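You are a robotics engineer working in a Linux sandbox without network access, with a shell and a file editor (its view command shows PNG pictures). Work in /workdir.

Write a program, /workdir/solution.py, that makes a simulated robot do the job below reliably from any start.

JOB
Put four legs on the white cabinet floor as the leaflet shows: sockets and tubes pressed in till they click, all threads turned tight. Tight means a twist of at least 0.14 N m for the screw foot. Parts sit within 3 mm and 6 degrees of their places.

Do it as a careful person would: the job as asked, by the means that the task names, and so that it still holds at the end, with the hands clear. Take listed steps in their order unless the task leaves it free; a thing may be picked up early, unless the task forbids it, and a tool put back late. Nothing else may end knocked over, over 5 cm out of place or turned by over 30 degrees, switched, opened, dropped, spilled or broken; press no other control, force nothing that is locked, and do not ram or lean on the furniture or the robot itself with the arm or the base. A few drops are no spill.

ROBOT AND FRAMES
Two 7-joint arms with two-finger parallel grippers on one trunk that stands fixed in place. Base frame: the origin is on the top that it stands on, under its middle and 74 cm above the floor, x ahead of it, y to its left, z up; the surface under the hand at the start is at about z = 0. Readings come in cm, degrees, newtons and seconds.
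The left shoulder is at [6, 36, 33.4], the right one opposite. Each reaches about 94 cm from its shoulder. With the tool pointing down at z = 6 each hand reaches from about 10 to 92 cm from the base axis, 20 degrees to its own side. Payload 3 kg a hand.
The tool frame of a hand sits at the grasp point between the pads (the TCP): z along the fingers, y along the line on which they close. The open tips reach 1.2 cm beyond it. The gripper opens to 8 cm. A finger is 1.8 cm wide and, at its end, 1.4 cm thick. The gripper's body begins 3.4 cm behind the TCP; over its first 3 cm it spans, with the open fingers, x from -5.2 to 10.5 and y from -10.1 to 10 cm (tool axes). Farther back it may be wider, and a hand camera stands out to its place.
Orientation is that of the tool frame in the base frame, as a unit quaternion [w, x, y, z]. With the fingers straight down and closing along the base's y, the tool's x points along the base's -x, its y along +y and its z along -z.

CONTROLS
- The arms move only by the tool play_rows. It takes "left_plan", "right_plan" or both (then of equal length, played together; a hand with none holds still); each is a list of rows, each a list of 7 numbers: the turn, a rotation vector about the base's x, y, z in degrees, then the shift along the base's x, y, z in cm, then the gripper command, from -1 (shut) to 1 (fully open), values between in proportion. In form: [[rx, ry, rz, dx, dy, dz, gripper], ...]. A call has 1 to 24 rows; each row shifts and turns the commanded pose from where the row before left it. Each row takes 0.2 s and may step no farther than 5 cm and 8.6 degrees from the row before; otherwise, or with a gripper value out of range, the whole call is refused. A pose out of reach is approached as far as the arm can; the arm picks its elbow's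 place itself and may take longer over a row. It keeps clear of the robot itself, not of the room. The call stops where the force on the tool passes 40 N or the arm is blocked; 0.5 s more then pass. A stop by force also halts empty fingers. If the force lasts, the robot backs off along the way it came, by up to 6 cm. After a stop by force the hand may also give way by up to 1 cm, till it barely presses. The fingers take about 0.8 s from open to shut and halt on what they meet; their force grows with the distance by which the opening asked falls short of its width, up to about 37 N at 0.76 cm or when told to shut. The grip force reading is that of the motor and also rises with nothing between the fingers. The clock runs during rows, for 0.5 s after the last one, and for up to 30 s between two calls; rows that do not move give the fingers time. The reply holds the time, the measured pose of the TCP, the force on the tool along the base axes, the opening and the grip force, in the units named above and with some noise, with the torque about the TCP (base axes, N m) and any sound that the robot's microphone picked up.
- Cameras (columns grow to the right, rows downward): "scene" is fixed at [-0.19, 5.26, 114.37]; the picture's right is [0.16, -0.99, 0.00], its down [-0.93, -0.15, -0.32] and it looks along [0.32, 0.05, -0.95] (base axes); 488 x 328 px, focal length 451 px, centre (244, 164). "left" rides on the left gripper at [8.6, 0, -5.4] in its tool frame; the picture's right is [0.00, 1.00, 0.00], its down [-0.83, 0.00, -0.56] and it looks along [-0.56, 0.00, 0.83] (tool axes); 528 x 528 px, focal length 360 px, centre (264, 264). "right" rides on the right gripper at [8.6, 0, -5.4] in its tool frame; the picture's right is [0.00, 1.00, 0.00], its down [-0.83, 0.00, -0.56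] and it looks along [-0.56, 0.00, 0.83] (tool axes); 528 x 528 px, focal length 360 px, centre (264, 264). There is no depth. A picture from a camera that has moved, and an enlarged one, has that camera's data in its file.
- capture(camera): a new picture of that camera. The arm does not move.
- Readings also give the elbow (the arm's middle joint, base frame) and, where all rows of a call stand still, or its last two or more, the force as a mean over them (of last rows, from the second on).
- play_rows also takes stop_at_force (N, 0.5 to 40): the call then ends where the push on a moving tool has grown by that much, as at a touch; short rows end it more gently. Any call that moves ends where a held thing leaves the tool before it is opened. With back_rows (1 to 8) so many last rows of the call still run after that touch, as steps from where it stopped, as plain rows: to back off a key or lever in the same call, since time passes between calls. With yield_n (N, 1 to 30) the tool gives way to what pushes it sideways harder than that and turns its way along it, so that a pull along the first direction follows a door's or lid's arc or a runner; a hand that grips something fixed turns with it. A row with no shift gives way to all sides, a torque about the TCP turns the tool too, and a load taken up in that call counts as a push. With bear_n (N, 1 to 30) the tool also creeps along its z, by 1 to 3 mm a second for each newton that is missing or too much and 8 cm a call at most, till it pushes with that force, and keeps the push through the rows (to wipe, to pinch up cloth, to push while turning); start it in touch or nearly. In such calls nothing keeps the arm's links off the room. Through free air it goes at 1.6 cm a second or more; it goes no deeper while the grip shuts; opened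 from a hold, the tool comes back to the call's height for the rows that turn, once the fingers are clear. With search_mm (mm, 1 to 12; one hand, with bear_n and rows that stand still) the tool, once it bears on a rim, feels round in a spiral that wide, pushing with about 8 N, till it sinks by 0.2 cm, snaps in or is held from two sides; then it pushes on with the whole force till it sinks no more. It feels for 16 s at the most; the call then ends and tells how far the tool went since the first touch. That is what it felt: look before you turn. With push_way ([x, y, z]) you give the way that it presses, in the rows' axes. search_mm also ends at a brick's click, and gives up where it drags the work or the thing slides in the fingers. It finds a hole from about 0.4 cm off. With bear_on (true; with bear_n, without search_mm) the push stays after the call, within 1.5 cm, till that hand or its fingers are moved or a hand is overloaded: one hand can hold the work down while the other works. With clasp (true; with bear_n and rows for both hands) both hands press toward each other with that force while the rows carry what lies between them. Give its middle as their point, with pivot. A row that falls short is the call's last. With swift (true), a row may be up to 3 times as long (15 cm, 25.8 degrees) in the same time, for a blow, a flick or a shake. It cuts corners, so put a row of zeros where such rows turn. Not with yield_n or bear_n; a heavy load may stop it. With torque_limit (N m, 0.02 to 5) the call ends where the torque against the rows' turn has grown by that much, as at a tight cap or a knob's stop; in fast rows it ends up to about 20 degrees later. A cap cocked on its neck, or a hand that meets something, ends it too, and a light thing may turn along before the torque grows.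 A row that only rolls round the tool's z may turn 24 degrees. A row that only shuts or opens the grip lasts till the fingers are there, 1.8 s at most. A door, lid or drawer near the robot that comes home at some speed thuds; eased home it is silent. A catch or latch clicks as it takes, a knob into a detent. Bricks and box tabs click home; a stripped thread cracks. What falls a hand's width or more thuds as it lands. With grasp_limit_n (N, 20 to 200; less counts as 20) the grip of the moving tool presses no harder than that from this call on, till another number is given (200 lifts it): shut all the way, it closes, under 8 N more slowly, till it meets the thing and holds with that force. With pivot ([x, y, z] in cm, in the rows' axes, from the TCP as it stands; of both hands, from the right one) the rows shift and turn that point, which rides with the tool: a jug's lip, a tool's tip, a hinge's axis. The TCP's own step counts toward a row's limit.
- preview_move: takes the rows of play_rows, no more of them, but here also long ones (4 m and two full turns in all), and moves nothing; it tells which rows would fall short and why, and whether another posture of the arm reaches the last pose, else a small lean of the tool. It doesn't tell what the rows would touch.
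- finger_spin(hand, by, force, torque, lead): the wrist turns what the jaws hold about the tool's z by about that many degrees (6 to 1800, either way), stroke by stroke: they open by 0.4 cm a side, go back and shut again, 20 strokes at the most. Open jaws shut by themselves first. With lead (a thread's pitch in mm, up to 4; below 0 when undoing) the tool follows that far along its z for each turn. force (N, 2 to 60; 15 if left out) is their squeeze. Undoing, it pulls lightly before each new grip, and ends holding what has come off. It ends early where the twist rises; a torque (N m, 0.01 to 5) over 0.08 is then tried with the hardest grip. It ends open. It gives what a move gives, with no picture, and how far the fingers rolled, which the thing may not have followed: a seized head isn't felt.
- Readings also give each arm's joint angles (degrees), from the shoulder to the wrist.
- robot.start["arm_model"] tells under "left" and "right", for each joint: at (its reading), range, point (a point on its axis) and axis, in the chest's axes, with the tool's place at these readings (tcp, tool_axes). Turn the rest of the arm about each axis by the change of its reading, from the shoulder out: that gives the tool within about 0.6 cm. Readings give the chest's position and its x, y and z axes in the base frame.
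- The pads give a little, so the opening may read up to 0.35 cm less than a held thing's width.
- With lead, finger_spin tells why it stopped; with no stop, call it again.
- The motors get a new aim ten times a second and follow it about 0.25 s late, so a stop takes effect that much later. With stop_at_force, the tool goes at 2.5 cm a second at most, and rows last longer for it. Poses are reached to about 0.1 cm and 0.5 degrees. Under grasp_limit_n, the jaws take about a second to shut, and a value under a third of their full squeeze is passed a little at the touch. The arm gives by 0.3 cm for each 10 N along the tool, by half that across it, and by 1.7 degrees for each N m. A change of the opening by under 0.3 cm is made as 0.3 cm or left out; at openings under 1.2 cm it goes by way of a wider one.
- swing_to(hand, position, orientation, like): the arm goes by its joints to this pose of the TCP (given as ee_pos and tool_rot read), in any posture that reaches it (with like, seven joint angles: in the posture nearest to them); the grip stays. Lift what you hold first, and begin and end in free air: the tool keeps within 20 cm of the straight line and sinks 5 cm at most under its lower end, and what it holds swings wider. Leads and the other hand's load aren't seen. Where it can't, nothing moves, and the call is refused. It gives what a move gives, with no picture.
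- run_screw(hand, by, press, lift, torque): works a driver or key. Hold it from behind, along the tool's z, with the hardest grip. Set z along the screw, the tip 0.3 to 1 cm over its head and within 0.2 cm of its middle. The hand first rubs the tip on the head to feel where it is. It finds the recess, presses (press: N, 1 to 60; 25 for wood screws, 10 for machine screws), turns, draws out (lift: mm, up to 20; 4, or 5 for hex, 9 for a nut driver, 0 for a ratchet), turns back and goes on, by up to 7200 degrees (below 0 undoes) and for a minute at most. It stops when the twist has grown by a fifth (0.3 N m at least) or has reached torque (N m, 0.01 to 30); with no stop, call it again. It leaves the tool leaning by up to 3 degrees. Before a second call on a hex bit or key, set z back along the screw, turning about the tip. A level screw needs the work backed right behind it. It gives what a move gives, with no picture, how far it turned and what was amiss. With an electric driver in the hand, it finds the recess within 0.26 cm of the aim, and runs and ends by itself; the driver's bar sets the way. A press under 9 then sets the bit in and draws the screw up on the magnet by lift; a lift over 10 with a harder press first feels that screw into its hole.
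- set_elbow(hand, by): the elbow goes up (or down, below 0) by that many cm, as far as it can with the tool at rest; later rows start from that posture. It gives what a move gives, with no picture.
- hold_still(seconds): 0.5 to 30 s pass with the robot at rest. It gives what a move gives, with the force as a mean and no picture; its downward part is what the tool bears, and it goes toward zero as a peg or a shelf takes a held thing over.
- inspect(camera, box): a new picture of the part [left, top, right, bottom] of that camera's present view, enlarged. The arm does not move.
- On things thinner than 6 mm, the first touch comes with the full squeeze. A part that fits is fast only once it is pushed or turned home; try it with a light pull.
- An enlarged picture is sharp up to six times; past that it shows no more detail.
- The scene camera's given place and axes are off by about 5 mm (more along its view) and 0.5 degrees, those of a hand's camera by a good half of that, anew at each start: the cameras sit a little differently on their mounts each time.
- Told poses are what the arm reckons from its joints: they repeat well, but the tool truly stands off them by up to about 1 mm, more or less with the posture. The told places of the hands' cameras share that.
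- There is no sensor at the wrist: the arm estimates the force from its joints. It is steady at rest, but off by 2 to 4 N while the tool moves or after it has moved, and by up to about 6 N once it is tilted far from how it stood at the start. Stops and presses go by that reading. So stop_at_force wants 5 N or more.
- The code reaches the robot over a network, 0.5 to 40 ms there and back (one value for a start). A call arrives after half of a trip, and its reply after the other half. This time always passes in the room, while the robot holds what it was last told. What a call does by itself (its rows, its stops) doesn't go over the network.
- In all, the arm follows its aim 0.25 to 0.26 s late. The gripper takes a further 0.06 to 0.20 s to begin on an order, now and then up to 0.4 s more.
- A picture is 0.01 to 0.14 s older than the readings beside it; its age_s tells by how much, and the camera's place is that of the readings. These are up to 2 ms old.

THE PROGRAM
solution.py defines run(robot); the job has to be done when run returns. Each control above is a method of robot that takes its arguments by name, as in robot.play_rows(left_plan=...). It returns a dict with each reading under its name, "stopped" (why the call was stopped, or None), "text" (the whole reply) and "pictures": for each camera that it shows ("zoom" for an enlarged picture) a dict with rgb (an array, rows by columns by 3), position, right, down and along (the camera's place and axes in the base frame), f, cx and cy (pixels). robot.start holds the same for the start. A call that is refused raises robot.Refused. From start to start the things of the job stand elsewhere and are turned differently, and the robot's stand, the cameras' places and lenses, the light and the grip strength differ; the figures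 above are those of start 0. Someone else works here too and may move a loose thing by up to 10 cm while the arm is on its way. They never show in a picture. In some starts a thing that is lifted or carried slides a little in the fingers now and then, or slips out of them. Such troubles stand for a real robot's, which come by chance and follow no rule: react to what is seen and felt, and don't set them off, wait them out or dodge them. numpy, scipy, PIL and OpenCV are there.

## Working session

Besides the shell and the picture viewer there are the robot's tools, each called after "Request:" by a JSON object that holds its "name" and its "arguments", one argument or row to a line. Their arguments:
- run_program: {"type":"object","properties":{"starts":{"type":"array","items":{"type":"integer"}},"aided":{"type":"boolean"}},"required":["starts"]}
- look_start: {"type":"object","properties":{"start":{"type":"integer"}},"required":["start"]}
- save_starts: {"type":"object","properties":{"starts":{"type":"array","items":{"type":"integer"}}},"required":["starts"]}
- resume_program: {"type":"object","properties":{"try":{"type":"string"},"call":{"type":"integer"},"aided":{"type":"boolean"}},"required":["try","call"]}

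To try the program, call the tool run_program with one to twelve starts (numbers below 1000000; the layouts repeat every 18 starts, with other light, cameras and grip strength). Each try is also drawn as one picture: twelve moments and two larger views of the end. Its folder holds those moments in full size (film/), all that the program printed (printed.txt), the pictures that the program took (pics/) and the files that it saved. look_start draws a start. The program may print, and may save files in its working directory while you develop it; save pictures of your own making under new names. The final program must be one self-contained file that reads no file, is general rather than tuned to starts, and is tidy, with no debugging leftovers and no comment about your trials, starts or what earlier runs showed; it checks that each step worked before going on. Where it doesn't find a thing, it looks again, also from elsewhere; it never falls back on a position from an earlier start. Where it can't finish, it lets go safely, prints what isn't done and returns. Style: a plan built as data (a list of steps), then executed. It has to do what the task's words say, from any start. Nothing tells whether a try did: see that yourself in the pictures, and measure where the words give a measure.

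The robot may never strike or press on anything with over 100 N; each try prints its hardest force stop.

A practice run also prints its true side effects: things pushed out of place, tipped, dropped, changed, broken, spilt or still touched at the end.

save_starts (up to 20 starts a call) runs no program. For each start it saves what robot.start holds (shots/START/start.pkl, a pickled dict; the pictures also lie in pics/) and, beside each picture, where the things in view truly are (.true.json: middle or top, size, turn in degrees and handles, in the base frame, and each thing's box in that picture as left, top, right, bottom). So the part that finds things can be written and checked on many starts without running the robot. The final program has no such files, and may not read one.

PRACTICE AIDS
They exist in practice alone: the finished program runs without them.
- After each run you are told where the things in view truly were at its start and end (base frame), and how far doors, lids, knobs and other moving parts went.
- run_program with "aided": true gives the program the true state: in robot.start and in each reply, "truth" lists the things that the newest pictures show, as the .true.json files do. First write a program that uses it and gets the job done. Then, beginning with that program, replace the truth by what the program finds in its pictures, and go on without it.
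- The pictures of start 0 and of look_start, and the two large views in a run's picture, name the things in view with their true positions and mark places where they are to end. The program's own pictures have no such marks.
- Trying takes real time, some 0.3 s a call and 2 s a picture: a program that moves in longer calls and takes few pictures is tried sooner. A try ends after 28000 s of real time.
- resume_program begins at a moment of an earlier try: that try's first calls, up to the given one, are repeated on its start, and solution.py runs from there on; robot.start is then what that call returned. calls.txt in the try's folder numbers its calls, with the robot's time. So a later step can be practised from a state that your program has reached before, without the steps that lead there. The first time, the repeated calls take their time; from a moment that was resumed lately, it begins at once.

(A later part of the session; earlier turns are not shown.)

View /workdir/runs/033_start203/film.png

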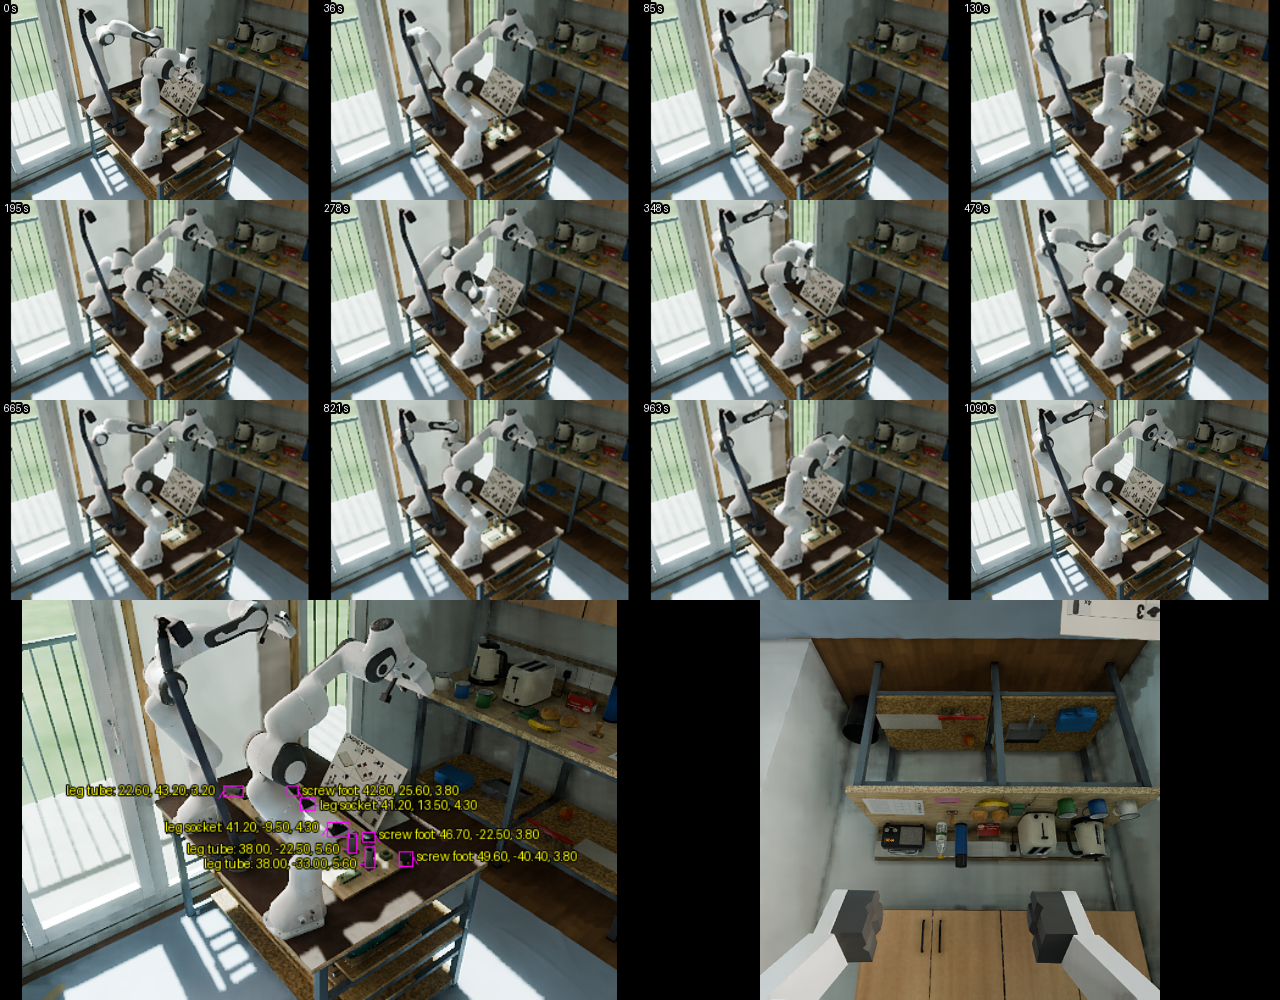

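```bash
cd /workdir && cat src/h_looking.py src/i_skills.py
```

```text
# --------------------------------------------------------------------------------------------
# Looking
# --------------------------------------------------------------------------------------------

# Eyes and what they look at, from the middle of the floor, for the left half of the bench.
SURVEY = np.array([[(18, 10, 47), (20, 12, -3)], [(16, 28, 47), (20, 44, -3)],
                   [(22, 38, 47), (28, 48, -3)], [(0, 26, 42), (2, 34, -3)],
                   [(-10, 28, 47), (-14, 44, -3)], [(-10, 10, 47), (-14, 12, -3)]], float)
# Eyes near the floor with the hand rolled this way and that: they tell how a camera sits.
SIGHTINGS = [((-4, 0, 26), (60, 90, 120)), ((-4, 0, 26), (240, 270, 300)),
             ((-12, 8, 24), (0, 30, 150, 180, 210, 330))]
LOOKOUTS = np.array([(36, 10, 50), (40, -8, 52), (32, 26, 52), (54, 10, 52), (28, 0, 56)], float)
ROUND_ABOUT = np.concatenate([np.zeros((1, 3)), np.eye(3), -np.eye(3)])
CLOSE_RANGE = 24.0
SIDES = (turn(UP, np.arange(0.0, 360, 30))[:, None] @ turn(Y, [-52.0, -70.0]) @ X).reshape(-1, 3)
# Doubts of a load's pose, along and about its axis, the jaws' line and the line across both.
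HELD_DOUBT = np.array([0.1, 0.1, 0.1, 0.04, 0.02, 0.012])
SLID_DOUBT = np.array([0.4, 0.1, 0.4, 0.15, 0.08, 0.012])
STANDING_DOUBT = np.array([0.15, 0.15, 0.6, 0.04, 0.04, 0.04])
BORNE_OUT = 0.3             # the least quality of a fit that is trusted


def take_view(space, arm):
    arm.call('hold_still', seconds=0.5)
    view = View(arm.robot.capture(camera=arm.name)['pictures'][arm.name], arm, space.other(arm))
    if arm.white is not None:
        view.rate_pixels(space.floor, space.bench, space.leaflet)
    return view


def view_from(space, arm, eye, target, **options):
    """A list with a view from about some place; it is empty if the arm cannot reach there."""
    eyes, costs = eye + 4 * ROUND_ABOUT, 1.5 * ROUND_ABOUT.any(1)
    return [take_view(space, arm)] if space.aim_camera(arm, eyes, target, costs, **options) else []


def sweep(space, arm, spread=0.0):
    """Views of the arm's half of the bench, each from up to some cm off its usual place."""
    views = []
    for eye, target in place_points(space.floor, SURVEY * [1, arm.chain.side, 1]):
        views += view_from(space, arm, eye + space.random.uniform(-spread, spread, 3), target)
    return views


def seek_floor(space, arm):
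    for eye in LOOKOUTS:
        for view in view_from(space, arm, eye, eye * [1, 1, 0]):
            floor = find_floor(view)
            if floor is not None:
                return floor
    raise Setback('the cabinet floor was not found')


def take_bearings(space):
    """Find the floor, the leaflet, the bench and the parts, and how the cameras sit."""
    left = space.arms[0]
    centres, radii = left.bulk(left.joints)
    space.screen = screen_at(max(left.chain.shoulder[1] + 20, (centres[:, 1] + radii).max() + 2))
    space.furniture = [box((12, 100), (-90, 90), (0, 28))]      # whatever may stand there
    for arm in space.arms:
        arm.move(shifted(arm.tool, max(0, 42 - arm.tool[2, 3]) * UP))
    space.floor = seek_floor(space, left)
    space.furniture = [box(xs, (-90, 90), (-9, top)).moved(space.floor)
                       for xs, top in (((-22, 70), 9), ((BOARD.high[0], 70), 25))]
    views, middle = [], space.floor[:3, 3]
    for arm in space.arms:
        views += sweep(space, arm)
        for eye, rolls in SIGHTINGS:
            eye = middle + np.multiply(eye, [1, arm.chain.side, 1])
            views += view_from(space, arm, eye, middle, rolls=np.array(rolls, float))
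    space.floor, errors = calibrate(views, space.floor)
    if len(errors) < 60 or np.median(np.abs(errors)) > 1:
        raise Setback('the holes of the cabinet floor were not seen well enough')
    for arm in space.arms:
        arm.white = white_of([view for view in views if view.arm is arm], space.floor)
    rate(views, space)
    space.leaflet = find_leaflet(views, space.floor)
    rate(views, space)
    space.bench = find_bench(views, space.floor)
    rate(views, space)
    space.screen = screen_at(space.bench.high[1] + 5.5)
    fixtures = [FLOOR, BOARD, *HOLDERS, *BRACKETS]
    space.furniture = [solid.moved(space.floor) for solid in fixtures] + space.leaflet
    if not note_parts(space, views):
        survey(space)


def rate(views, space):
    for view in views:
        view.rate_pixels(space.floor, space.bench, space.leaflet)


def note_parts(space, views):
    """Replace what is known of the loose parts by what some views of the bench show.

    The answer tells whether the whole kit is accounted for.
    """
    fitted = [part for part in space.parts if part.fitted]
    xs, ys, _ = np.transpose([space.bench.low, space.bench.high])
    space.parts = fitted + find_parts(views, xs, ys, space.furniture, fitted, space.loose())
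    return all(sum(part.kind is kind for part in space.parts) >= len(LEGS) for kind in KINDS)


def survey(space):
    """Look over the whole bench anew, and again from elsewhere while a part is missing."""
    for spread in (3, 7, 9):
        arms = sorted(space.arms, key=lambda arm: -np.abs(arm.joints - PARKED).max())
        if note_parts(space, [view for arm in arms for view in sweep(space, arm, spread)]):
            break


def look_closely(space, arm, part):
    """Two views of a part from different sides."""
    lines = part.middle + SIDES[:, None] * np.linspace(4, CLOSE_RANGE, 11)[:, None]
    costs = 3 * (3 - clearance(space.obstacles(but=part), lines, reach=3).min(1))
    views = []
    for _ in range(2):
        if not space.aim_camera(arm, lines[:, -1], part.middle, costs):
            raise Setback(f'the {part.kind.name} lies where it cannot be looked at')
        views.append(take_view(space, arm))
        costs = costs + np.maximum(0, 45 - angle_between(SIDES, views[-1].eye - part.middle)) / 4
    return views


def is_gone(space, part, view):
    """Whether a view shows bare ground where a part is thought to lie."""
    core = place_points(part.pose, part.kind.points / 2)
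    filling = sample(view.filling, view.project(core)) * ~view.blocked(core, space.things(but=part))
    return filling.mean() < -0.5


def recognise(space, part, views):
    """Correct what is known of a part and its neighbours by close views.

    The answer tells whether the part lies much as was thought.
    """
    near = [one for one in space.loose() if length(one.middle - part.middle) < 17]
    for one in near:
        if is_gone(space, one, views[-1]):
            raise Setback(f'a {one.kind.name} no longer lies where it was seen')
    others = [one for one in space.parts if one is not part]
    found = find_parts(views, *part.middle[:2, None] + [-3, 3], space.furniture, others, [part])
    seen = next((one for one in found if length(one.middle - part.middle) < 4), None)
    if not seen or BORNE_OUT > fit(seen, views[-1:], space.things(but=part), reaches=(0.4, 0.2),
                                   by_colour=0.5)[1]:
        raise Setback(f'the {part.kind.name} was not recognised from close by')
    same = (seen.kind is part.kind and length(seen.middle - part.middle) < 0.7
            and alike(part.kind, seen.pose[:3, :3], part.pose[:3, :3], within=12))
    if not same:
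        part.kind, part.pose = seen.kind, seen.pose
    for one in near:
        where, quality = fit(one, views, space.things(but=one), reaches=(0.5, 0.3, 0.2))
        if one is part or quality > BORNE_OUT + 0.15:
            one.pose, one.quality = where, quality
            one.pose = grounded(one)
    return same


def slid_poses(kind, where, axes):
    """Poses that a load may have slid or rolled to between the pads."""
    spins = [0.0] if kind.round else [0.0, 25, -25, 50, -50]
    slides, pivots = (0, -0.9, 0.9), (0.0, -14, 14)
    for along, across, pivot, spin in itertools.product(slides, slides, pivots, spins):
        yield pose(where[:3, 3] + axes @ [along, 0, across],
                   turn(axes[:, 1], pivot) @ where[:3, :3] @ turn(UP, spin))


def look_at_load(space, arm):
    """Correct the hold by a picture, for a part may have slid or turned between the pads.

    The answer tells by how much the part's ends stand off where they were thought to be.
    """
    view, part, occluders = take_view(space, arm), arm.load, space.things()
    arm.check_load()
    axes = arm.tool[:3, :3] @ frame_from(arm.gripped[:3, 2] * [1, 0, 1] + 1e-3 * X, Y)

    def best_fits(starts, doubt, reaches):
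        fits = [fit(Part(part.kind, start), [view], occluders, doubt, axes, reaches, by_colour=0)
                for start in starts]
        return sorted(fits, key=lambda found: -found[1])

    starts = shifted(arm.tool @ arm.gripped, 0.18 * ROUND_ABOUT @ axes.T)
    where, quality = best_fits(starts, HELD_DOUBT, (0.25, 0.2))[0]
    slid = False
    if quality < 0.9:
        rough = best_fits(slid_poses(part.kind, where, axes), SLID_DOUBT, (0.7,))
        rival = best_fits([start for start, _ in rough[:8]], SLID_DOUBT, (0.4, 0.2))[0]
        if slid := rival[1] > quality + 0.15:
            where, quality = rival
    if quality < BORNE_OUT:
        raise Setback(f'the {part.kind.name} was not recognised in the fingers')
    # The jaws centre what they hold, and short of a slide the grasp tells as much as the picture.
    shift, rotation = difference(arm.gripped, np.linalg.inv(arm.tool) @ where)
    share = 1 if slid else 0.6
    turned = Rotation.from_rotvec(share * rotation, degrees=True).as_matrix() @ arm.gripped[:3, :3]
    hold = pose(arm.gripped[:3, 3] + share * shift * [1, 0, 1], turned)
    moved = length(place_points(hold - arm.hold, part.kind.points)).max()
    part.pose, arm.hold, arm.gripped = arm.tool @ hold, hold, hold if slid else arm.gripped
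    return moved


# --------------------------------------------------------------------------------------------
# Taking a part and putting it down
# --------------------------------------------------------------------------------------------

AWKWARD = 9.0       # a grasp that costs more is weighed against laying the part down anew
DOUBTFUL = 13.0     # one that costs still more, against a skewed grasp and against a shove
DETOUR = 5.0        # what it costs if the part has to be taken up once more
SKEWS = (-40, -20, 20, 40)


def choose_grasp(space, parts, kind, places):
    """The best way to bring one of some parts to its place, or else into the open, or None."""
    def straight(arm, part):
        return part.kind is kind and plan_grasp(space, arm, part, places)

    def aside(arm, part, skews=(0,)):
        return plan_grasp(space, arm, part, *resting_places(space, arm, part), skews, False)

    def askew(arm, part):
        return part.kind is TUBE and aside(arm, part, SKEWS)

    best = None
    for plan, good_enough in ((straight, AWKWARD), (aside, DOUBTFUL), (askew, DOUBTFUL),
                              (functools.partial(plan_shove, space), np.inf)):
        grasps = [best, *itertools.starmap(plan, itertools.product(space.arms, parts))]
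        best = min(filter(None, grasps), default=None,
                   key=lambda grasp: grasp.cost + DETOUR * (not grasp.fitting))
        if best and best.cost < good_enough:
            break
    return best


def next_grasp(space, kind, places):
    """A grasp on what lies on the place, else on a part of the kind, else on what hems one in."""
    def within(gap, where, shape):
        points = place_points(where, shape.points)
        return [part for part in space.loose() if clearance(part.solids(), points).min() < gap]

    spare = len(LEG_PLACES) - sum(part.fitted and part.kind is kind for part in space.parts)
    wanted = sorted(space.loose([kind]), key=lambda part: -part.quality)[:spare]
    if not wanted:
        raise Setback(f'no {kind.name} was found')
    first = within(1.0, places[0], kind) or wanted
    for parts in (first, within(3.5, first[0].pose, first[0].kind)):
        grasp = choose_grasp(space, parts, kind, places)
        if grasp:
            return grasp
    raise Setback(f'no {kind.name} lies so that it can be grasped')


def reach_for(space, kind, places):
    """Choose a part, make sure of how it lies, and bring an open hand before it."""
    grasp = next_grasp(space, kind, places)
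    part, views = grasp.part, look_closely(space, grasp.arm, grasp.part)
    recognise(space, part, views)
    for _ in range(3):
        grasp = choose_grasp(space, [part], kind, places)
        if not grasp:
            break
        space.travel(grasp.arm, grasp.posture)
        grasp.arm.open_to(8)
        views = views[-2:] + [take_view(space, grasp.arm)]
        if recognise(space, part, views):
            return grasp
    raise Setback(f'no grasp was found for the {part.kind.name} as it lies')


def shove(space, grasp):
    """Push a part into the open with shut fingers, and see where it has gone."""
    arm, start = grasp.arm, grasp.part.pose @ grasp.tool
    space.misses.append(start)
    arm.open_to(0)
    if not arm.move(start, stop_at_force=10):
        arm.move(shifted(start, grasp.stroke), pace=0.3, stop_at_force=10)
    arm.move(backed_off(arm.tool, STAND_OFF))
    arm.open_to(8)
    survey(space)


def draw_back(arm, opening):
    """Open the fingers and draw them back along themselves."""
    arm.open_to(opening)
    arm.load = None
    arm.move(backed_off(arm.tool, STAND_OFF))


def pick_up(space, grasp):
    arm, part = grasp.arm, grasp.part
    goal = part.pose @ grasp.tool
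    arm.move(backed_off(goal, STAND_OFF - 1))
    arm.open_to(grasp.opening)
    if not arm.move(goal, stop_at_force=10):
        arm.settle_at(goal, within=0.08)
    if arm.is_at(goal, 0.5):
        arm.open_to(0)
    if abs(arm.opening - grasp.width) > 0.45:
        space.misses.append(goal)
        draw_back(arm, grasp.opening)
        raise Setback(f'the fingers did not close on the {part.kind.name} as planned')
    arm.load, arm.hold, arm.gripped = part, grasp.hold, grasp.hold
    arm.move(shifted(arm.tool, LIFT * UP), stop_at_force=20)
    if arm.opening < EMPTY_OPENING:
        space.misses.append(goal)
    arm.check_load()


def carry(space, arm, targets, costs=0.0):
    """Bring the load above the best of some poses, and give that pose."""
    for _ in range(4):
        found = plan_release(space, arm, arm.load, arm.hold, arm.opening, targets, costs)
        if not found:
            break
        space.travel(arm, found[2])
        if look_at_load(space, arm) < 0.7:
            return found[1]
    raise Setback(f'the {arm.load.kind.name} cannot be put down as it is held')


def holding_at(arm, target, height):
    """The tool's pose that has the load some cm above a pose."""
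    return shifted(target, height * UP) @ np.linalg.inv(arm.hold)


def lay_aside(space, arm):
    """Lay the load down where there is room all round it."""
    target = carry(space, arm, *resting_places(space, arm, arm.load))
    arm.move(holding_at(arm, target, 1.5))
    arm.move(holding_at(arm, target, -0.3), pace=0.2, stop_at_force=5)
    arm.check_load()
    draw_back(arm, arm.opening + LET_GO)


# --------------------------------------------------------------------------------------------
# Fitting a part
# --------------------------------------------------------------------------------------------

def offsets_from(places, where):
    """How far a pose is aside of a place and above it, and turned against the nearest one."""
    shift = where[:3, 3] - places[0, :3, 3]
    turned = length(difference(places, where)[1]).min()
    return length(shift[:2]), shift[2], tilt_of(where) if len(places) > 2 else turned


def stands_in(places, part):
    """Whether a part has gone into its place, be it fast or not."""
    _, above, turned = offsets_from(places, part.pose)
    aside = length((part.tip - places[0, :3, 3])[:2])
    return aside < 0.6 and -0.6 < above < 0.7 * part.kind.entry and turned < 14


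def clicks(space):
    """How many more joints have clicked home than popped open during the present step."""
    heard = ' '.join(space.sounds)
    return heard.count('snap') + heard.count('click') - heard.count('pop')


def push_in(arm, places, target):
    """Lower the load, feel for the hole if it meets a rim, and push it straight in."""
    part, kind = arm.load, arm.load.kind
    arm.move(holding_at(arm, target, kind.loose - 0.3), pace=0.25, stop_at_force=6)
    arm.check_load()
    if offsets_from(places, part.pose)[1] > 0.55 * kind.entry:
        arm.play(np.zeros((3, 6)), bear_n=10, search_mm=4, push_way=[0, 0, -1])
        arm.check_load()
    # A tilted part would bind, so it is set upright over the spot that its tip has found.
    found = shifted(target, (part.tip - target[:3, 3]) * [1, 1, 0])
    arm.move(holding_at(arm, found, offsets_from(places, part.pose)[1]))
    if stands_in(places, part):
        arm.move(holding_at(arm, found, kind.loose - 1.7), pace=0.12, stop_at_force=kind.push)
    arm.check_load()


def put_in(space, arm, places):
    """Put the load into its place, and push it home if it will go.

    What has gone in part of the way is let go: if it binds, a pull would lift the floor.
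    """
    part, kind = arm.load, arm.load.kind
    for _ in range(3):
        target = carry(space, arm, places)
        for _ in range(3):
            arm.move(holding_at(arm, target, kind.entry + 0.7))
            if look_at_load(space, arm) < 0.2:
                break
        arm.settle_at(holding_at(arm, target, kind.entry + 0.5))
        push_in(arm, places, target)
        part.fitted = kind.snaps and clicks(space) > 0
        if not part.fitted:
            look_at_load(space, arm)
        if part.fitted or stands_in(places, part):
            draw_back(arm, arm.opening + LET_GO)
            part.pose = shifted(target, 0 if part.fitted else kind.loose * UP)
            return part
        arm.move(shifted(arm.tool, (kind.entry + 2) * UP))
        arm.check_load()
    raise Setback(f'the {kind.name} did not go into its place')


def stand_over(space, part, places):
    """Bring a hand, fingers down, above a part that stands in its place, and look at it."""
    top = places[0, :3, 3] + (part.kind.loose + part.kind.points[:, 2].max()) * UP
    tools = pose(top + (STAND_OFF - 1) * UP, tool_rotation(SPINS[::3]))
    for arm in sorted(space.arms, key=lambda arm: -arm.chain.side * top[1]):
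        found = space.best_posture(arm, tools, onward=[shifted(tools, -STAND_OFF * UP)])
        if found:
            break
    else:
        raise Setback(f'no hand can be brought over the {part.kind.name}')
    space.travel(arm, found[2][0])
    arm.open_to(8)
    check_in_place(space, part, places, [take_view(space, arm)])
    return arm


def upright(tool):
    """The nearest rotation to the tool's that has the fingers straight down."""
    return frame_from(-UP, tool[:3, 0])[:, [1, 2, 0]]


def check_in_place(space, part, places, views):
    part.pose, part.quality = fit(part, views, space.things(but=part), STANDING_DOUBT, by_colour=0)
    if part.quality < BORNE_OUT or not stands_in(places, part):
        raise Setback(f'the {part.kind.name} was not seen standing in its place')


def press_home(space, part, places):
    """Press on a part's rim with the fingertips, harder each time, till the leg has clicked."""
    arm = stand_over(space, part, places)
    radius, rim = part.kind.mouths[0]
    above = pose(places[0, :3, 3] + (rim + 3.5) * UP, upright(arm.tool))
    arm.open_to(2 * radius - 0.7)
    for pace in (0.12, 0.25, 0.4):
        arm.settle_at(above, within=0.08)
        arm.move(shifted(above, -3 * UP), pace=0.3, stop_at_force=6)
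        arm.move(shifted(arm.tool, -2.4 * UP), pace=pace, stop_at_force=40)
        arm.move(above)
        if home := clicks(space) >= int(part.kind.snaps):
            break
    arm.move(shifted(above, 4 * UP))
    if not home:
        raise Setback(f'the press on the {part.kind.name} brought no click')


def turn_down(arm):
    """Turn what stands between the jaws for a turn and a half; tell whether it has come tight."""
    reply = arm.call('finger_spin', hand=arm.name, by=540, lead=10 * THREAD_PITCH,
                     torque=TIGHTENING_TORQUE)
    return 'rose to the torque' in reply['text']


def screw_tight(space, part, places):
    """Turn a foot down by its head till the twist rises, and see that it is right down.

    The elbow wanders as the wrist works, so the arm takes its stand anew between rounds.
    """
    width, _, head, _ = part.kind.grips[0]
    for _ in range(5):
        arm = stand_over(space, part, places)
        above = np.clip(offsets_from(places, part.pose)[1], 0, part.kind.loose)
        goal = pose(places[0, :3, 3] + (head + PAD_MIDDLE + above) * UP, upright(arm.tool))
        arm.open_to(width + 2)
        if not arm.move(goal, stop_at_force=10):
            arm.settle_at(goal)
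        tight = arm.is_at(goal) and turn_down(arm)
        part.pose = shifted(part.pose, np.clip((arm.tool - goal)[2, 3], -above, 0) * UP)
        draw_back(arm, width + 2.5)
        if tight:
            break
    check_in_place(space, part, places, [take_view(space, arm)])
    if not tight or offsets_from(places, part.pose)[1] > 0.45:
        raise Setback('the foot has not been turned right down and tight')
    if clicks(space) < 0:
        press_home(space, part, places)


def fit_part(space, kind, leg, fasten):
    """Bring a part of some kind to a leg, unless one stands there already, and make it fast."""
    places = homes(space, kind, leg)
    part = next((part for part in space.loose([kind]) if stands_in(places, part)), None)
    for _ in range(0 if part else 6):
        grasp = reach_for(space, kind, places)
        if grasp.stroke is not None:
            shove(space, grasp)
            continue
        pick_up(space, grasp)
        if grasp.fitting:
            part = put_in(space, grasp.arm, places)
            break
        lay_aside(space, grasp.arm)
    if not part:
        raise Setback(f'no {kind.name} came to lie so that it can be fitted')
    if not part.fitted:
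        fasten(space, part, places)
        turned = length(difference(places, part.pose)[1])
        part.pose, part.fitted = places[np.argmin(turned)], True
```

```bash
cd /workdir && head -c 600 runs/033_start203/calls.txt; echo; awk '{print substr($0,1,200)}' runs/033_start203/calls.txt | sed -n 255,330p
```

```text
1 3.3 s play_rows
2 7.3 s play_rows
3 8.8 s swing_to
4 10.6 s swing_to
5 11.6 s hold_still
6 11.6 s capture
7 12.7 s swing_to
8 13.8 s hold_still
9 13.8 s capture
10 15.2 s swing_to
11 16.2 s hold_still
12 16.2 s capture
13 18.9 s swing_to
14 19.9 s hold_still
15 19.9 s capture
16 22.1 s swing_to
17 23.1 s hold_still
18 23.1 s capture
19 24.2 s swing_to
20 25.3 s hold_still
21 25.3 s capture
22 26.9 s swing_to
23 27.9 s hold_still
24 27.9 s capture
25 30.1 s swing_to
26 31.1 s hold_still
27 31.1 s capture
28 33.2 s swing_to
29 34.2 s hold_still
30 34.2 s capture
31 35.8 s swing_to
32 36.8 s ho
255 384.9 s hold_still
256 384.9 s capture
257 386.2 s swing_to
258 387.2 s hold_still
259 387.2 s capture
260 389.4 s swing_to
261 390.4 s hold_still
262 390.4 s capture
263 399.1 s swing_to
264 400.1 s hold_still
265 400.1 s capture
266 402.3 s swing_to
267 403.3 s hold_still
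268 403.4 s capture
269 405.6 s swing_to
270 406.6 s hold_still
271 406.6 s capture
272 409.2 s swing_to
273 410.2 s hold_still
274 410.2 s capture
275 412.1 s swing_to
276 413.1 s hold_still
277 413.1 s capture
278 415.1 s swing_to
279 416.1 s hold_still
280 416.1 s capture
281 418.1 s swing_to
282 421.3 s swing_to
283 422.3 s hold_still
284 422.3 s capture
285 425.2 s swing_to
286 426.2 s hold_still
287 426.2 s capture
288 428.5 s swing_to
289 429.5 s hold_still
290 429.5 s capture
291 431.9 s swing_to
292 432.9 s hold_still
293 432.9 s capture
294 434.9 s swing_to
295 435.9 s hold_still
296 435.9 s capture
297 438.0 s swing_to
298 439.0 s hold_still
299 439.0 s capture
300 448.3 s swing_to
301 449.3 s hold_still
302 449.3 s capture
303 451.6 s swing_to
304 452.6 s hold_still
305 452.6 s capture
306 453.8 s swing_to
307 454.8 s hold_still
308 454.8 s capture
309 457.2 s swing_to
310 458.2 s hold_still
311 458.2 s capture
312 459.7 s swing_to
313 460.7 s hold_still
314 460.7 s capture
315 462.3 s swing_to
316 463.3 s hold_still
317 463.3 s capture
318 466.1 s swing_to
319 468.9 s swing_to
320 469.9 s hold_still
321 469.9 s capture
322 471.1 s swing_to
323 472.1 s hold_still
324 472.1 s capture
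325 473.8 s swing_to
326 474.8 s hold_still
327 474.8 s capture
328 477.2 s swing_to
329 478.3 s hold_still
330 478.3 s capture
```

```bash
cd /workdir && cat src/f_parts.py src/e_sight.py
```

```text
# --------------------------------------------------------------------------------------------
# Finding the parts
# --------------------------------------------------------------------------------------------

VOXEL = 0.5
LOOSE_DOUBT = np.array([1.0, 1.0, 1.0, 0.25, 0.25, 0.25])   # cm and radians


def visible_edges(kind, eye):
    """Points on the edges that an eye can see, each with its edge's direction and its outside."""
    found = []
    for points, normals in kind.edges:
        facing = np.sum((eye - points) * normals, axis=2)
        for level, way in ((-1, 1), (0, -1))[:len(points)]:
            end_on = way * (eye[2] - points[level, 0, 2]) > 0
            seen = end_on | (facing[level] > 0) & (len(points) > 1)
            ring, out = points[level, seen], normals[level, seen]
            found.append((ring, np.cross(UP, out), out + way * UP))
        grazed = facing[0] * np.roll(facing[0], -1) < 0
        for first in np.flatnonzero(grazed) if len(points) > 2 else ():
            pair = [first, (first + 1) % facing.shape[1]]
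            shares = np.abs(facing[0, pair[::-1]]) / np.abs(facing[0, pair]).sum()
            line, out = shares @ points[1:-1, pair], shares @ normals[1:-1, pair]
            found.append((line, np.tile(UP, (len(line), 1)), out))
    points, along, outside = (np.concatenate(column) for column in zip(*found))
    seen = ~hidden(points, eye, kind.solids + kind.ribs)
    if kind.bore and eye[2] > (top := kind.mouths[0][1]):
        at_top = points + (eye - points) * (top - points[:, 2:]) / (eye[2] - points[:, 2:])
        seen |= length([points[:, :2], at_top[:, :2]]).max(0) < kind.bore + 0.01
    return points[seen], along[seen], outside[seen]


class Outline:
    """The edges of a part as one view should show them."""

    def __init__(self, part, view, occluders):
        self.view = view
        eye = (view.eye - part.middle) @ part.pose[:3, :3]
        points, along, outside = visible_edges(part.kind, eye)
        across = unit(np.cross(along, points - eye))
        across *= np.sign(np.sum(across * outside, 1, keepdims=True))
        placed = place_points(part.pose, points)
        pixels = view.project(placed)
        seen = (np.all((pixels > 3) & (pixels < np.array(view.rgb.shape[1::-1]) - 4), axis=1)
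                & ~view.blocked(placed, occluders))
        self.points, self.across = points[seen], across[seen]
        self.lengths = EDGE_SPACING * length(np.cross(along, unit(points - eye)))[seen]
        beyond = eye + 2 * (self.points + 0.15 * self.across - eye)
        self.outer = ~hidden(beyond, eye, part.kind.solids)
        self.scale = view.focal / length(eye)       # pixels to a cm

    def match(self, where, reach):
        """Seek each edge across its direction.

        The answer holds the normal of the plane through the eye and the edge that was found,
        how plain that edge is, how far off it lies, and whether it parts a part from ground.
        """
        view, points = self.view, place_points(where, self.points)
        across = self.across @ where[:3, :3].T
        pixels = view.project(points)
        ways = unit(view.project(points + 0.05 * across) - pixels)
        pixel = max(1.0, self.scale / 25)
        count = int(np.ceil(2 * max(reach * self.scale / pixel, 1.5))) + 1
        offsets = pixel / 2 * np.arange(-count - 3, count + 4)
        lines = pixels[:, None] + offsets[:, None] * ways[:, None]
        colours, rating = sample(view.colours, lines), sample(view.rating, lines)
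        contrast = (length(colours[:, 4:-2] - colours[:, 2:-4])
                    / np.sqrt(colours[:, 3:-3].mean(2) + 0.03))
        parting = np.clip((rating[:, :-6] - rating[:, 6:]) / 2, 0, 1) * self.outer[:, None]
        strength = (np.minimum(contrast, 0.3) + 0.3 * contrast) * (0.3 + parting) + 0.08 * parting
        offsets = offsets[3:-3]
        peaks = (strength[:, 1:-1] >= strength[:, :-2]) & (strength[:, 1:-1] > strength[:, 2:])
        liked = peaks * strength[:, 1:-1] * np.exp(-(offsets[1:-1] / offsets[-1]) ** 2)
        best, rows = np.argmax(liked, axis=1) + 1, np.arange(len(points))
        before, top, after = (strength[rows, best + step] for step in (-1, 0, 1))
        lean = np.clip((after - before) / (2 * top - before - after + 1e-6), -1, 1)
        found = offsets[best] + pixel / 4 * lean
        edge = pixels + found[:, None] * ways
        planes = unit(np.cross(view.rays(edge), view.rays(edge + ways[:, ::-1] * [1, -1])))
        plain = np.clip(top / 0.1 - 0.15, 0, 1) * peaks[rows, best - 1]
        return planes, plain * np.where(self.outer, 1, 0.5), found / self.scale, parting[rows, best]


def fit(part, views, occluders, doubt=LOOSE_DOUBT, axes=np.eye(3), reaches=(0.8, 0.4, 0.2),
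        by_colour=1.0):
    """The pose that lays a part's edges on those in the views, and how well it does (0 to 1).

    The doubt tells how far the present pose may be off, along and about the given axes. A round
    part keeps its turn about its own axis. The colour of the ground counts by the given share.
    """
    fitted, change = Part(part.kind, part.pose), np.zeros(6)
    occluders = [solid for solid in occluders if solid.distance(part.middle) < 14]
    for reach in reaches:
        outlines = [Outline(fitted, view, occluders) for view in views]
        outlines = [outline for outline in outlines if len(outline.points) > 10]
        if not outlines:
            return part.pose, 0.0
        for _ in range(3):
            spin = np.append(np.zeros(3), 1000 * part.kind.round * fitted.pose[:3, 2] @ axes)
            rows, gaps = [np.diag(1 / doubt), [spin]], [change / doubt, [0]]
            for outline in outlines:
                planes, plain, off, _ = outline.match(fitted.pose, reach)
                points = place_points(fitted.pose, outline.points)
                noise = np.hypot(1 / outline.scale, 0.04)
                weights = np.sqrt(plain / 4 / (1 + (off / max(noise, reach / 3)) ** 2)) / noise
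                levers = np.cross(points - fitted.middle, planes)
                rows.append(weights[:, None] * np.concatenate([planes @ axes, levers @ axes], 1))
                gaps.append(weights * np.sum(planes * (points - outline.view.eye), 1))
            step = -np.linalg.lstsq(np.concatenate(rows), np.concatenate(gaps))[0]
            change += step
            turned = Rotation.from_rotvec(axes @ step[3:]).as_matrix() @ fitted.pose[:3, :3]
            fitted.pose = pose(fitted.middle + axes @ step[:3], turned)
    return fitted.pose, agreement(fitted.pose, outlines, by_colour)


def agreement(where, outlines, by_colour):
    """The share of a part's outer edge that the views bear out, with a bonus for inner edges."""
    support = total = 0
    for outline in outlines:
        _, plain, off, parting = outline.match(where, 0.2)
        pixels = outline.view.project(place_points(where, outline.points - 0.3 * outline.across))
        telling, inside = (sample(image, pixels) * by_colour
                           for image in (outline.view.telling, outline.view.filling))
        found = plain * np.exp(-(off / np.hypot(1.3 / outline.scale, 0.08)) ** 2)
        unclear = outline.outer * (by_colour - telling)
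        weights = outline.scale * outline.lengths * (1 - 0.7 * unclear)
        outer = found * (1 - 0.6 * telling * (1 - parting)) + np.minimum(inside, 0) / 2
        support += weights @ np.where(outline.outer, outer, found - 0.06)
        total += weights @ outline.outer
    return support / (total + 30)


def unrest(part, furniture):
    """How far a part is from lying on something: afloat, or sunk into the bench or the board."""
    bulk = np.concatenate([solid.rims(1.0) for solid in part.kind.solids[:2]])
    afloat = clearance([TABLE, *furniture], place_points(part.pose, part.kind.points)).min()
    sunk = -clearance([TABLE, *furniture[:2]], place_points(part.pose, bulk)).min()
    return max(afloat, sunk)


def grounded(part):
    """A part's pose, put right down on the bench or the board if it all but lies there.

    On the board the holders may bear it up a little, as they do with an upright part.
    """
    lowest = place_points(part.pose, part.kind.points)[:, 2].min()
    for level, doubt in ((0, 0.7), (BOARD_HEIGHT, 0.25 if tilt_of(part.pose) > 10 else 0)):
        if abs(lowest - level) < doubt:
            return shifted(part.pose, (level - lowest) * UP)
    return part.pose


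def resting_rotations(kind, tilt):
    """The ways in which a part may be turned while it lies at some tilt, flat or propped up."""
    yaws = turn(UP, np.arange(0.0, 360, 15))
    if tilt % 180 == 0:
        return yaws[:1 if kind.round else 12] @ turn(X, tilt)
    spins = [0.0] if kind.round or tilt > 45 else [0.0, 60.0, 120.0]
    return (yaws[:, None] @ turn(X, tilt) @ turn(UP, spins)).reshape(-1, 3, 3)


def footprint(kind, rotation):
    """Voxels that a part fills, as many beside it that it leaves free, and its middle's height."""
    solids = [solid.moved(pose(rotation=rotation)) for solid in kind.solids]
    lowest = (kind.points @ rotation[2]).min()
    steps = np.array(list(itertools.product(range(-11, 12), range(-11, 12), range(1, 17))))
    gaps = clearance(solids, steps * VOXEL + lowest * UP, reach=2).reshape(23, 23, 16)
    nearest, level = gaps.min(2).ravel(), gaps.argmin(2).ravel()
    columns = steps.reshape(-1, 16, 3)[np.arange(len(level)), level]
    filled = steps[np.abs(gaps.ravel() + 0.1) < 0.22]
    free = columns[np.abs(nearest - 0.75) < 0.25]
    return [rows[np.linspace(0, len(rows) - 1, 48).astype(int)] for rows in (filled, free)], -lowest


@functools.cache
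def footprints(kind):
    """For each way of resting: its tilt, rotation, voxels, and the height of the part's middle."""
    rows = [(tilt, rotation, *footprint(kind, rotation))
            for tilt in kind.rests for rotation in resting_rotations(kind, tilt)]
    return [np.array(column) for column in zip(*rows)]


def carve(views, grid):
    """How surely each voxel is filled (-1 to 1): what two views look past is empty.

    Where many views tell, the most doubtful one is left out, for glare may mislead it.
    """
    lowest = np.ones((3,) + grid.shape[:-1], np.float32)
    count = np.zeros(grid.shape[:-1], np.float32)
    for view in views:
        pixels = view.project(grid)
        telling = sample(view.telling, pixels)
        rating = sample(view.filling, pixels) + 1 - telling
        lowest = np.minimum(lowest, [rating, *np.maximum(rating, lowest[:2])])
        count += telling
    surely = np.select([count > 4.5, count > 2.5], [lowest[1:].mean(0), lowest[:2].mean(0)],
                       lowest[0])
    return np.minimum(surely, np.clip(count - 0.9, -0.3, 1))


def guesses(views, xs, ys):
    """Rough poses of parts that would fill what the views leave uncarved, the likeliest first."""
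    rim = np.array([-11, 11]) * VOXEL
    plan = level_grid(xs + rim, ys + rim, 0, VOXEL).astype(np.float32)
    grid = plan[:, :, None] + (np.arange(24)[:, None] * VOXEL * UP).astype(np.float32)
    filled = carve(views, grid)
    solid_enough = cv2.blur(filled, (3, 3))[..., 2:14].max(2) > 0.3
    seeds = np.argwhere(solid_enough[11:-11, 11:-11]) + 11
    levels = np.round(np.array([0, BOARD_HEIGHT, FLOOR_HEIGHT]) / VOXEL).astype(int)
    seeds = np.array([(*seed, level) for seed in seeds for level in levels], int).reshape(-1, 3)
    strides = np.array(filled.strides) // filled.itemsize
    places, starts, found = grid[tuple(seeds.T)], (seeds @ strides)[:, None, None], []
    for kind in KINDS if len(seeds) else ():
        tilts, rotations, voxels, heights = footprints(kind)
        scores = np.array([filled.ravel()[starts + shape @ strides].mean(2) @ [0.6, -0.4]
                           for shape in voxels])
        while (best := scores.max()) > 0.35:
            near = length((places - places[np.argmax(scores.max(0))])[:, :2]) < 3
            for tilt in np.repeat(kind.rests, 2):
                running = scores * np.outer(tilts == tilt, near)
                shape, seed = np.unravel_index(np.argmax(running), scores.shape)
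                if tilts[shape] == tilt and near[seed] and scores[shape, seed] > best - 0.35:
                    where = pose(places[seed] + heights[shape] * UP, rotations[shape])
                    found.append(Part(kind, where, quality=scores[shape, seed]))
                scores[np.ix_((tilts == tilt) & alike(kind, rotations, rotations[shape]), near)] = 0
            scores[:, near] = 0
    return unbeaten(found, by=0.35, within=3.5)


def unbeaten(parts, by, within):
    """Those of some rival guesses that have no far better one close by."""
    return [part for part in parts if not any(
        other.quality > part.quality + by and length(other.middle - part.middle) < within
        for other in parts)]


def alike(kind, rotations, other, within=33):
    """Whether a part looks much the same when turned in these ways as in another."""
    long_side = angle_between(rotations[..., 0], other[:, 0])
    return ((angle_between(rotations[..., 2], other[:, 2]) < within)
            & (kind.round | (np.minimum(long_side, 180 - long_side) < within)))


def overlap(part, other):
    """Whether two parts claim the same room, other than by standing one in the other."""
    apart = np.abs(part.middle - other.middle)
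    if apart.max() > 10 or other.fitted and apart[:2].max() < 0.7 and apart[2] > 3:
        return False
    return any(clearance(two.solids(), place_points(one.pose, one.kind.points * 0.6)).min() < 0
               for one, two in ((part, other), (other, part)))


def find_parts(views, xs, ys, furniture, known=(), expected=()):
    """The parts that the views show within a rectangle, apart from some that are known."""
    occluders = furniture + [solid for part in known for solid in part.solids()]

    def refine(part, **options):
        showing = sorted((view for view in views if view.shows(part.middle)),
                         key=lambda view: length(view.eye - part.middle))
        part.pose, quality = fit(part, showing[:4], occluders, **options)
        part.quality = quality - 0.3 * max(0, unrest(part, occluders) - 0.3)

    rough = guesses(views, xs, ys) + [Part(part.kind, part.pose) for part in expected]
    rough = [part for part in rough if all(length(part.middle - one.middle) >= 2 for one in known)]
    for part in rough:
        refine(part, reaches=(0.8,))
    rough = unbeaten(rough, by=0.3, within=3)
    for part in rough:
        refine(part, reaches=(0.5, 0.25))
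    found = []
    for part in sorted(rough, key=lambda part: -part.quality):
        if part.quality > 0.25 and not any(overlap(part, other) for other in [*found, *known]):
            found.append(part)
    return found


# --------------------------------------------------------------------------------------------
# Pictures
# --------------------------------------------------------------------------------------------

class View:
    """A picture from a hand's camera, with what of the robot stood before it."""

    def __init__(self, picture, arm, other):
        axes = np.array([picture[name] for name in ('right', 'down', 'along')], float).T
        self.arm, self.tool = arm, arm.tool
        self.told = pose(picture['position'], Rotation.from_matrix(axes).as_matrix())
        self.focal, self.centre = picture['f'], np.array([picture['cx'], picture['cy']]) - 0.5
        self.rgb = np.asarray(picture['rgb'], np.float32)
        self.fingers = [solid.moved(arm.tool) for solid in finger_solids(arm.opening)]
        own = [values[Chain.LIMB] for values in arm.bulk(arm.joints)]
        self.links = [np.concatenate(pair) for pair in zip(own, other.bulk(other.joints))]
        self.bases = arm.base + other.base + CAMERA_POST
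        self.colours = self.rating = self.filling = self.telling = None

    @property
    def pose(self):
        return self.told @ self.arm.camera_error

    @property
    def eye(self):
        return self.pose[:3, 3]

    def project(self, points):
        camera = self.pose
        local = (points - camera[:3, 3]) @ camera[:3, :3]
        return self.centre + self.focal * local[..., :2] / np.maximum(local[..., 2:], 0.5)

    def rays(self, pixels):
        aside, ahead = (pixels - self.centre) / self.focal, np.ones_like(pixels[..., :1])
        return np.concatenate([aside, ahead], -1) @ self.pose[:3, :3].T

    def spots(self, height, step):
        """Where the rays through every so many pixels meet a level plane."""
        rows, columns = (np.arange((step - 1) / 2, size, step) for size in self.rgb.shape[:2])
        rays = self.rays(np.stack(np.meshgrid(columns, rows), -1))
        return self.eye + rays * (height - self.eye[2]) / np.minimum(rays[..., 2:], -1e-3)

    def shows(self, point, border=0):
        """Whether a point lies in the picture, with nothing of the robot before it."""
        pixel = self.project(point)
        return (np.all((pixel > border) & (pixel < self.rgb.shape[1::-1] - np.array(border)))
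                and not self.blocked(point[None])[0])

    def blocked(self, points, solids=()):
        """Whether the robot or one of some solids stands before each point."""
        centres, radii = self.links
        along = unit(points - self.eye) @ (centres - self.eye).T
        in_line = np.sum((centres - self.eye) ** 2, 1) - along ** 2 < radii ** 2
        nearer = (along > 0) & (along < length(points - self.eye)[:, None])
        return ((in_line & nearer).any(1)
                | hidden(points, self.eye, [*self.fingers, *self.bases, *solids]))

    def rate_pixels(self, floor, bench=TABLE, leaflet=()):
        """Rate each pixel: 1 on a part, -1 on what parts lie on, 0 where there is no telling.

        The parts are grey or black. Bench, board and holders are warm or green, though less
        so where sunlight bleaches them. On the white floor, a part is what is dark.
        """
        self.colours = cv2.GaussianBlur(self.rgb / self.arm.white, (0, 0), 0.7)
        smooth = cv2.GaussianBlur(self.colours, (0, 0), 0.8)
        light = smooth.mean(2)
        red, green, blue = np.log(smooth + 0.045).transpose(2, 0, 1)
        warmth = red - blue + np.maximum(green - (red + blue) / 2, 0)
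        rating = ((np.interp(light, [0.2, 0.55, 0.85, 1.1], [0.2, 0.11, 0, -0.04]) - warmth)
                  / np.interp(light, [0.2, 0.85], [0.1, 0.05]))
        level = (self.spots(FLOOR_HEIGHT, 1) - floor[:3, 3]) @ floor[:3, :2]
        on_floor = (np.abs(level) < FLOOR.half[:2]).all(2)
        rating[on_floor] = (0.68 - light[on_floor]) / 0.18
        spots = self.spots(0, 4)
        points = spots.reshape(-1, 3)
        unclear = (bench.distance(points) > 0.01) | self.blocked(points, leaflet)
        unclear = cv2.dilate(unclear.reshape(spots.shape[:2]).astype(np.float32), np.ones((3, 3)))
        self.telling = 1 - cv2.resize(unclear, rating.shape[::-1])
        self.rating = np.clip(rating, -1, 1).astype(np.float32) * self.telling
        # Light from the ground tints a part's hollows, so dark gaps in a part count as filled.
        gap = np.ones((int(1.5 * self.focal / self.eye[2]) * 2 + 1,) * 2)
        closed = cv2.morphologyEx(cv2.medianBlur(self.rating, 3), cv2.MORPH_CLOSE, gap)
        dark = (light < 0.33) & (red - green < 0.12)
        self.filling = np.where(dark, closed * self.telling, self.rating)


def hidden(points, eye, solids):
    """Whether one of some solids stands between each point and an eye."""
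    result = np.zeros(len(points), bool)
    if len(points):
        middle = points.mean(0)
        way, offsets = eye - middle, np.array([solid.pose[:3, 3] for solid in solids]) - middle
        aside = offsets - np.clip(offsets @ way / (way @ way), 0, 1)[:, None] * way
        gaps = length(aside) - length([solid.half for solid in solids])
        for index in np.flatnonzero(gaps < length(points - middle).max()):
            result |= solids[index].blocks(points, eye)
    return result


def sample(image, pixels, outside=0.0):
    """The values of an image between its pixels."""
    flat = pixels.reshape(-1, 2).astype(np.float32)
    grid = np.resize(flat, (len(flat) // 1024 + 1, 1024, 2))
    values = cv2.remap(image, grid, None, cv2.INTER_LINEAR, borderValue=(outside,) * 4)
    channels = image.shape[2:]
    return values.reshape(-1, *channels)[:len(flat)].reshape(pixels.shape[:-1] + channels)


def level_grid(xs, ys, height, spacing):
    return np.stack(np.meshgrid(np.arange(*xs, spacing), np.arange(*ys, spacing), [height],
                                indexing='ij'), -1)[:, :, 0]


# --------------------------------------------------------------------------------------------
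# Finding the floor, and how the cameras sit on the hands
# --------------------------------------------------------------------------------------------

def find_floor(view):
    """The floor's pose from the pattern of dark holes in a white face, or None."""
    grid = level_grid(*view.eye[:2, None] + [-40, 40], FLOOR_HEIGHT, 0.2)
    flat = sample(view.rgb[..., 2].copy(), view.project(grid))
    around = cv2.morphologyEx(flat, cv2.MORPH_CLOSE, np.ones((9, 9)))
    dark = (flat < 0.6 * around) & (around > 0.5 * np.percentile(flat, 90))
    _, _, stats, middles = cv2.connectedComponentsWithStats(dark.astype(np.uint8))
    round_enough = (stats[:, 2:4].max(1) <= 7) & (stats[:, 4] >= 7)
    spots = grid[0, 0] + 0.2 * np.pad(middles[round_enough, ::-1], ((0, 0), (0, 1)))
    best, most = None, 5
    for first, second in zip(*np.nonzero(np.abs(cdist(spots, spots) - 23) < 0.7)):
        across = spots[second] - spots[first]
        rotation = frame_from(np.cross(across, UP), across)
        for hole in HOLES[HOLES[:, 1] < 0] if rotation[0, 0] > 0 else ():
            floor = pose(spots[first] - rotation @ hole, rotation)
            count = np.sum(cdist(place_points(floor, HOLES), spots).min(1) < 0.6)
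            if count > most:
                best, most = floor, count
    return best


def find_holes(view, floor, reach):
    """Those holes that a view shows plainly near where they are expected, and their pixels."""
    patch = level_grid(*[(-0.7 - reach, 0.71 + reach)] * 2, 0, 0.05)
    holes, pixels = [], []
    for hole in HOLES:
        grid = place_points(floor, hole + patch)
        flat = sample(view.rgb[..., 2].copy(), view.project(grid))
        white = np.percentile(flat, 65) + 1
        darkness = np.clip((0.8 - flat / white) / 0.3, 0, 1)
        _, labels, stats, _ = cv2.connectedComponentsWithStats((darkness > 0).astype(np.uint8))
        for label, (left, top, width, height, area) in enumerate(stats):
            inside = 0 < left < len(flat) - width and 0 < top < len(flat) - height
            size = area * 0.05 ** 2 / (np.pi * HOLE_RADIUS ** 2)
            if label and inside and 0.7 < size < 1.9 and abs(width - height) < 4 and white > 60:
                weights = darkness * (labels == label)
                holes.append(hole)
                pixels.append(view.project(np.tensordot(weights, grid, 2) / weights.sum()))
                break
    return np.reshape(holes, (-1, 3)), np.reshape(pixels, (-1, 2))


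def calibrate(views, floor):
    """Fit the floor's pose and the cameras' errors to the holes; give the pose and the misfit."""
    arms = list(dict.fromkeys(view.arm for view in views))
    doubt = np.tile([0.3] * 3 + [np.radians(0.35)] * 3, len(arms))

    def misfit(values):
        for arm, six in zip(arms, values[3:].reshape(-1, 6)):
            arm.camera_error = nudge(six)
        fitted = floor @ nudge(np.array([*values[:2], 0, 0, 0, values[2]]))
        return fitted, np.concatenate([(view.project(place_points(fitted, holes)) - pixels).ravel()
                                       for view, (holes, pixels) in zip(views, seen)])

    def weighed(values):
        return np.append(misfit(values)[1] / 0.6, values[3:] / doubt)

    for reach in (0.9, 0.4):
        seen = [find_holes(view, floor, reach) for view in views]
        floor, errors = misfit(least_squares(weighed, np.zeros(3 + len(doubt)), loss='soft_l1').x)
    return floor, errors


def white_of(views, floor):
    """The colour that the floor's face has in some views."""
    points = place_points(floor, level_grid((-12, 12.1), (-15, 15.1), 0, 3).reshape(-1, 3))
    colours = np.concatenate([sample(view.rgb, view.project(points))[~view.blocked(points)]
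                              for view in views])
    return np.median(colours[colours.min(1) > 0], axis=0)


# --------------------------------------------------------------------------------------------
# Finding the leaflet and the edges of the bench
# --------------------------------------------------------------------------------------------

def find_leaflet(views, floor):
    """The leaflet's solids, from where the border of its near side stands out brightest."""
    sheet = LEAFLET.solids[0]
    foot = np.array([(0, y, -1) for y in np.linspace(-0.9, 0.9, 10)])
    ends = np.array([(0, y, z) for y in (-1, 1) for z in np.linspace(-0.9, 0, 6)])
    border = place_points(sheet.pose, np.concatenate([foot, ends]) * sheet.half)
    outward = np.concatenate([np.tile(-X, (len(foot), 1)), ends * Y])
    blues = [np.where(view.telling > 0.5, np.log(view.colours[..., 2] + 0.05), np.nan)
             for view in views]
    best = floor @ pose((BOARD.high[0] + 16, 0, -FLOOR_HEIGHT))
    for step, counts in ((1.5, (5, 16, 8)), (0.4, (4, 4, 4))):
        x, y, yaw = combine(*[np.arange(-count, count + 1) * step for count in counts])
        tried = best @ pose(np.stack([x, y, 0 * x], 1), turn(UP, 2 * yaw))
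        lines = place_points(tried[:, None], np.array([border - step * outward,
                                                       border + step * outward]))
        score = 0
        for view, blue in zip(views, blues):
            inside, outside = np.moveaxis(sample(blue, view.project(lines), np.nan), 1, 0)
            score = score + np.nansum(np.clip(inside - outside, -0.5, 1), axis=1)
        best = tried[np.argmax(score)]
    return [solid.moved(best) for solid in LEAFLET.solids]


def find_bench(views, floor):
    """The bench top: it ends where, beyond the board, its warm colour gives way to the room's."""
    grid = level_grid((-80, 80), (-80, 80), -FLOOR_HEIGHT, 0.5)
    pixels = [view.project(place_points(floor, grid)) for view in views]
    rating = sum(sample(view.rating, where) for view, where in zip(views, pixels))
    telling = sum(sample(view.telling, where) for view, where in zip(views, pixels))
    places, spans = grid[:, 0, 0], []
    for axis in (0, 1):
        along = np.abs(places) < BOARD.half[1 - axis] + 8
        total, count = (np.compress(along, values, 1 - axis).sum(1 - axis)
                        for values in (rating, telling))
        rise = np.convolve(total / (count + 10), np.repeat([1, 0, -1], [5, 1, 5]), 'same')
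        spans.append([places[np.argmin(np.where(places < BOARD.low[axis] - 3, rise, 0))],
                      places[np.argmax(np.where(places > BOARD.high[axis] + 3, rise, 0))]])
    return box(*spans, (-50, -FLOOR_HEIGHT)).moved(floor)
```

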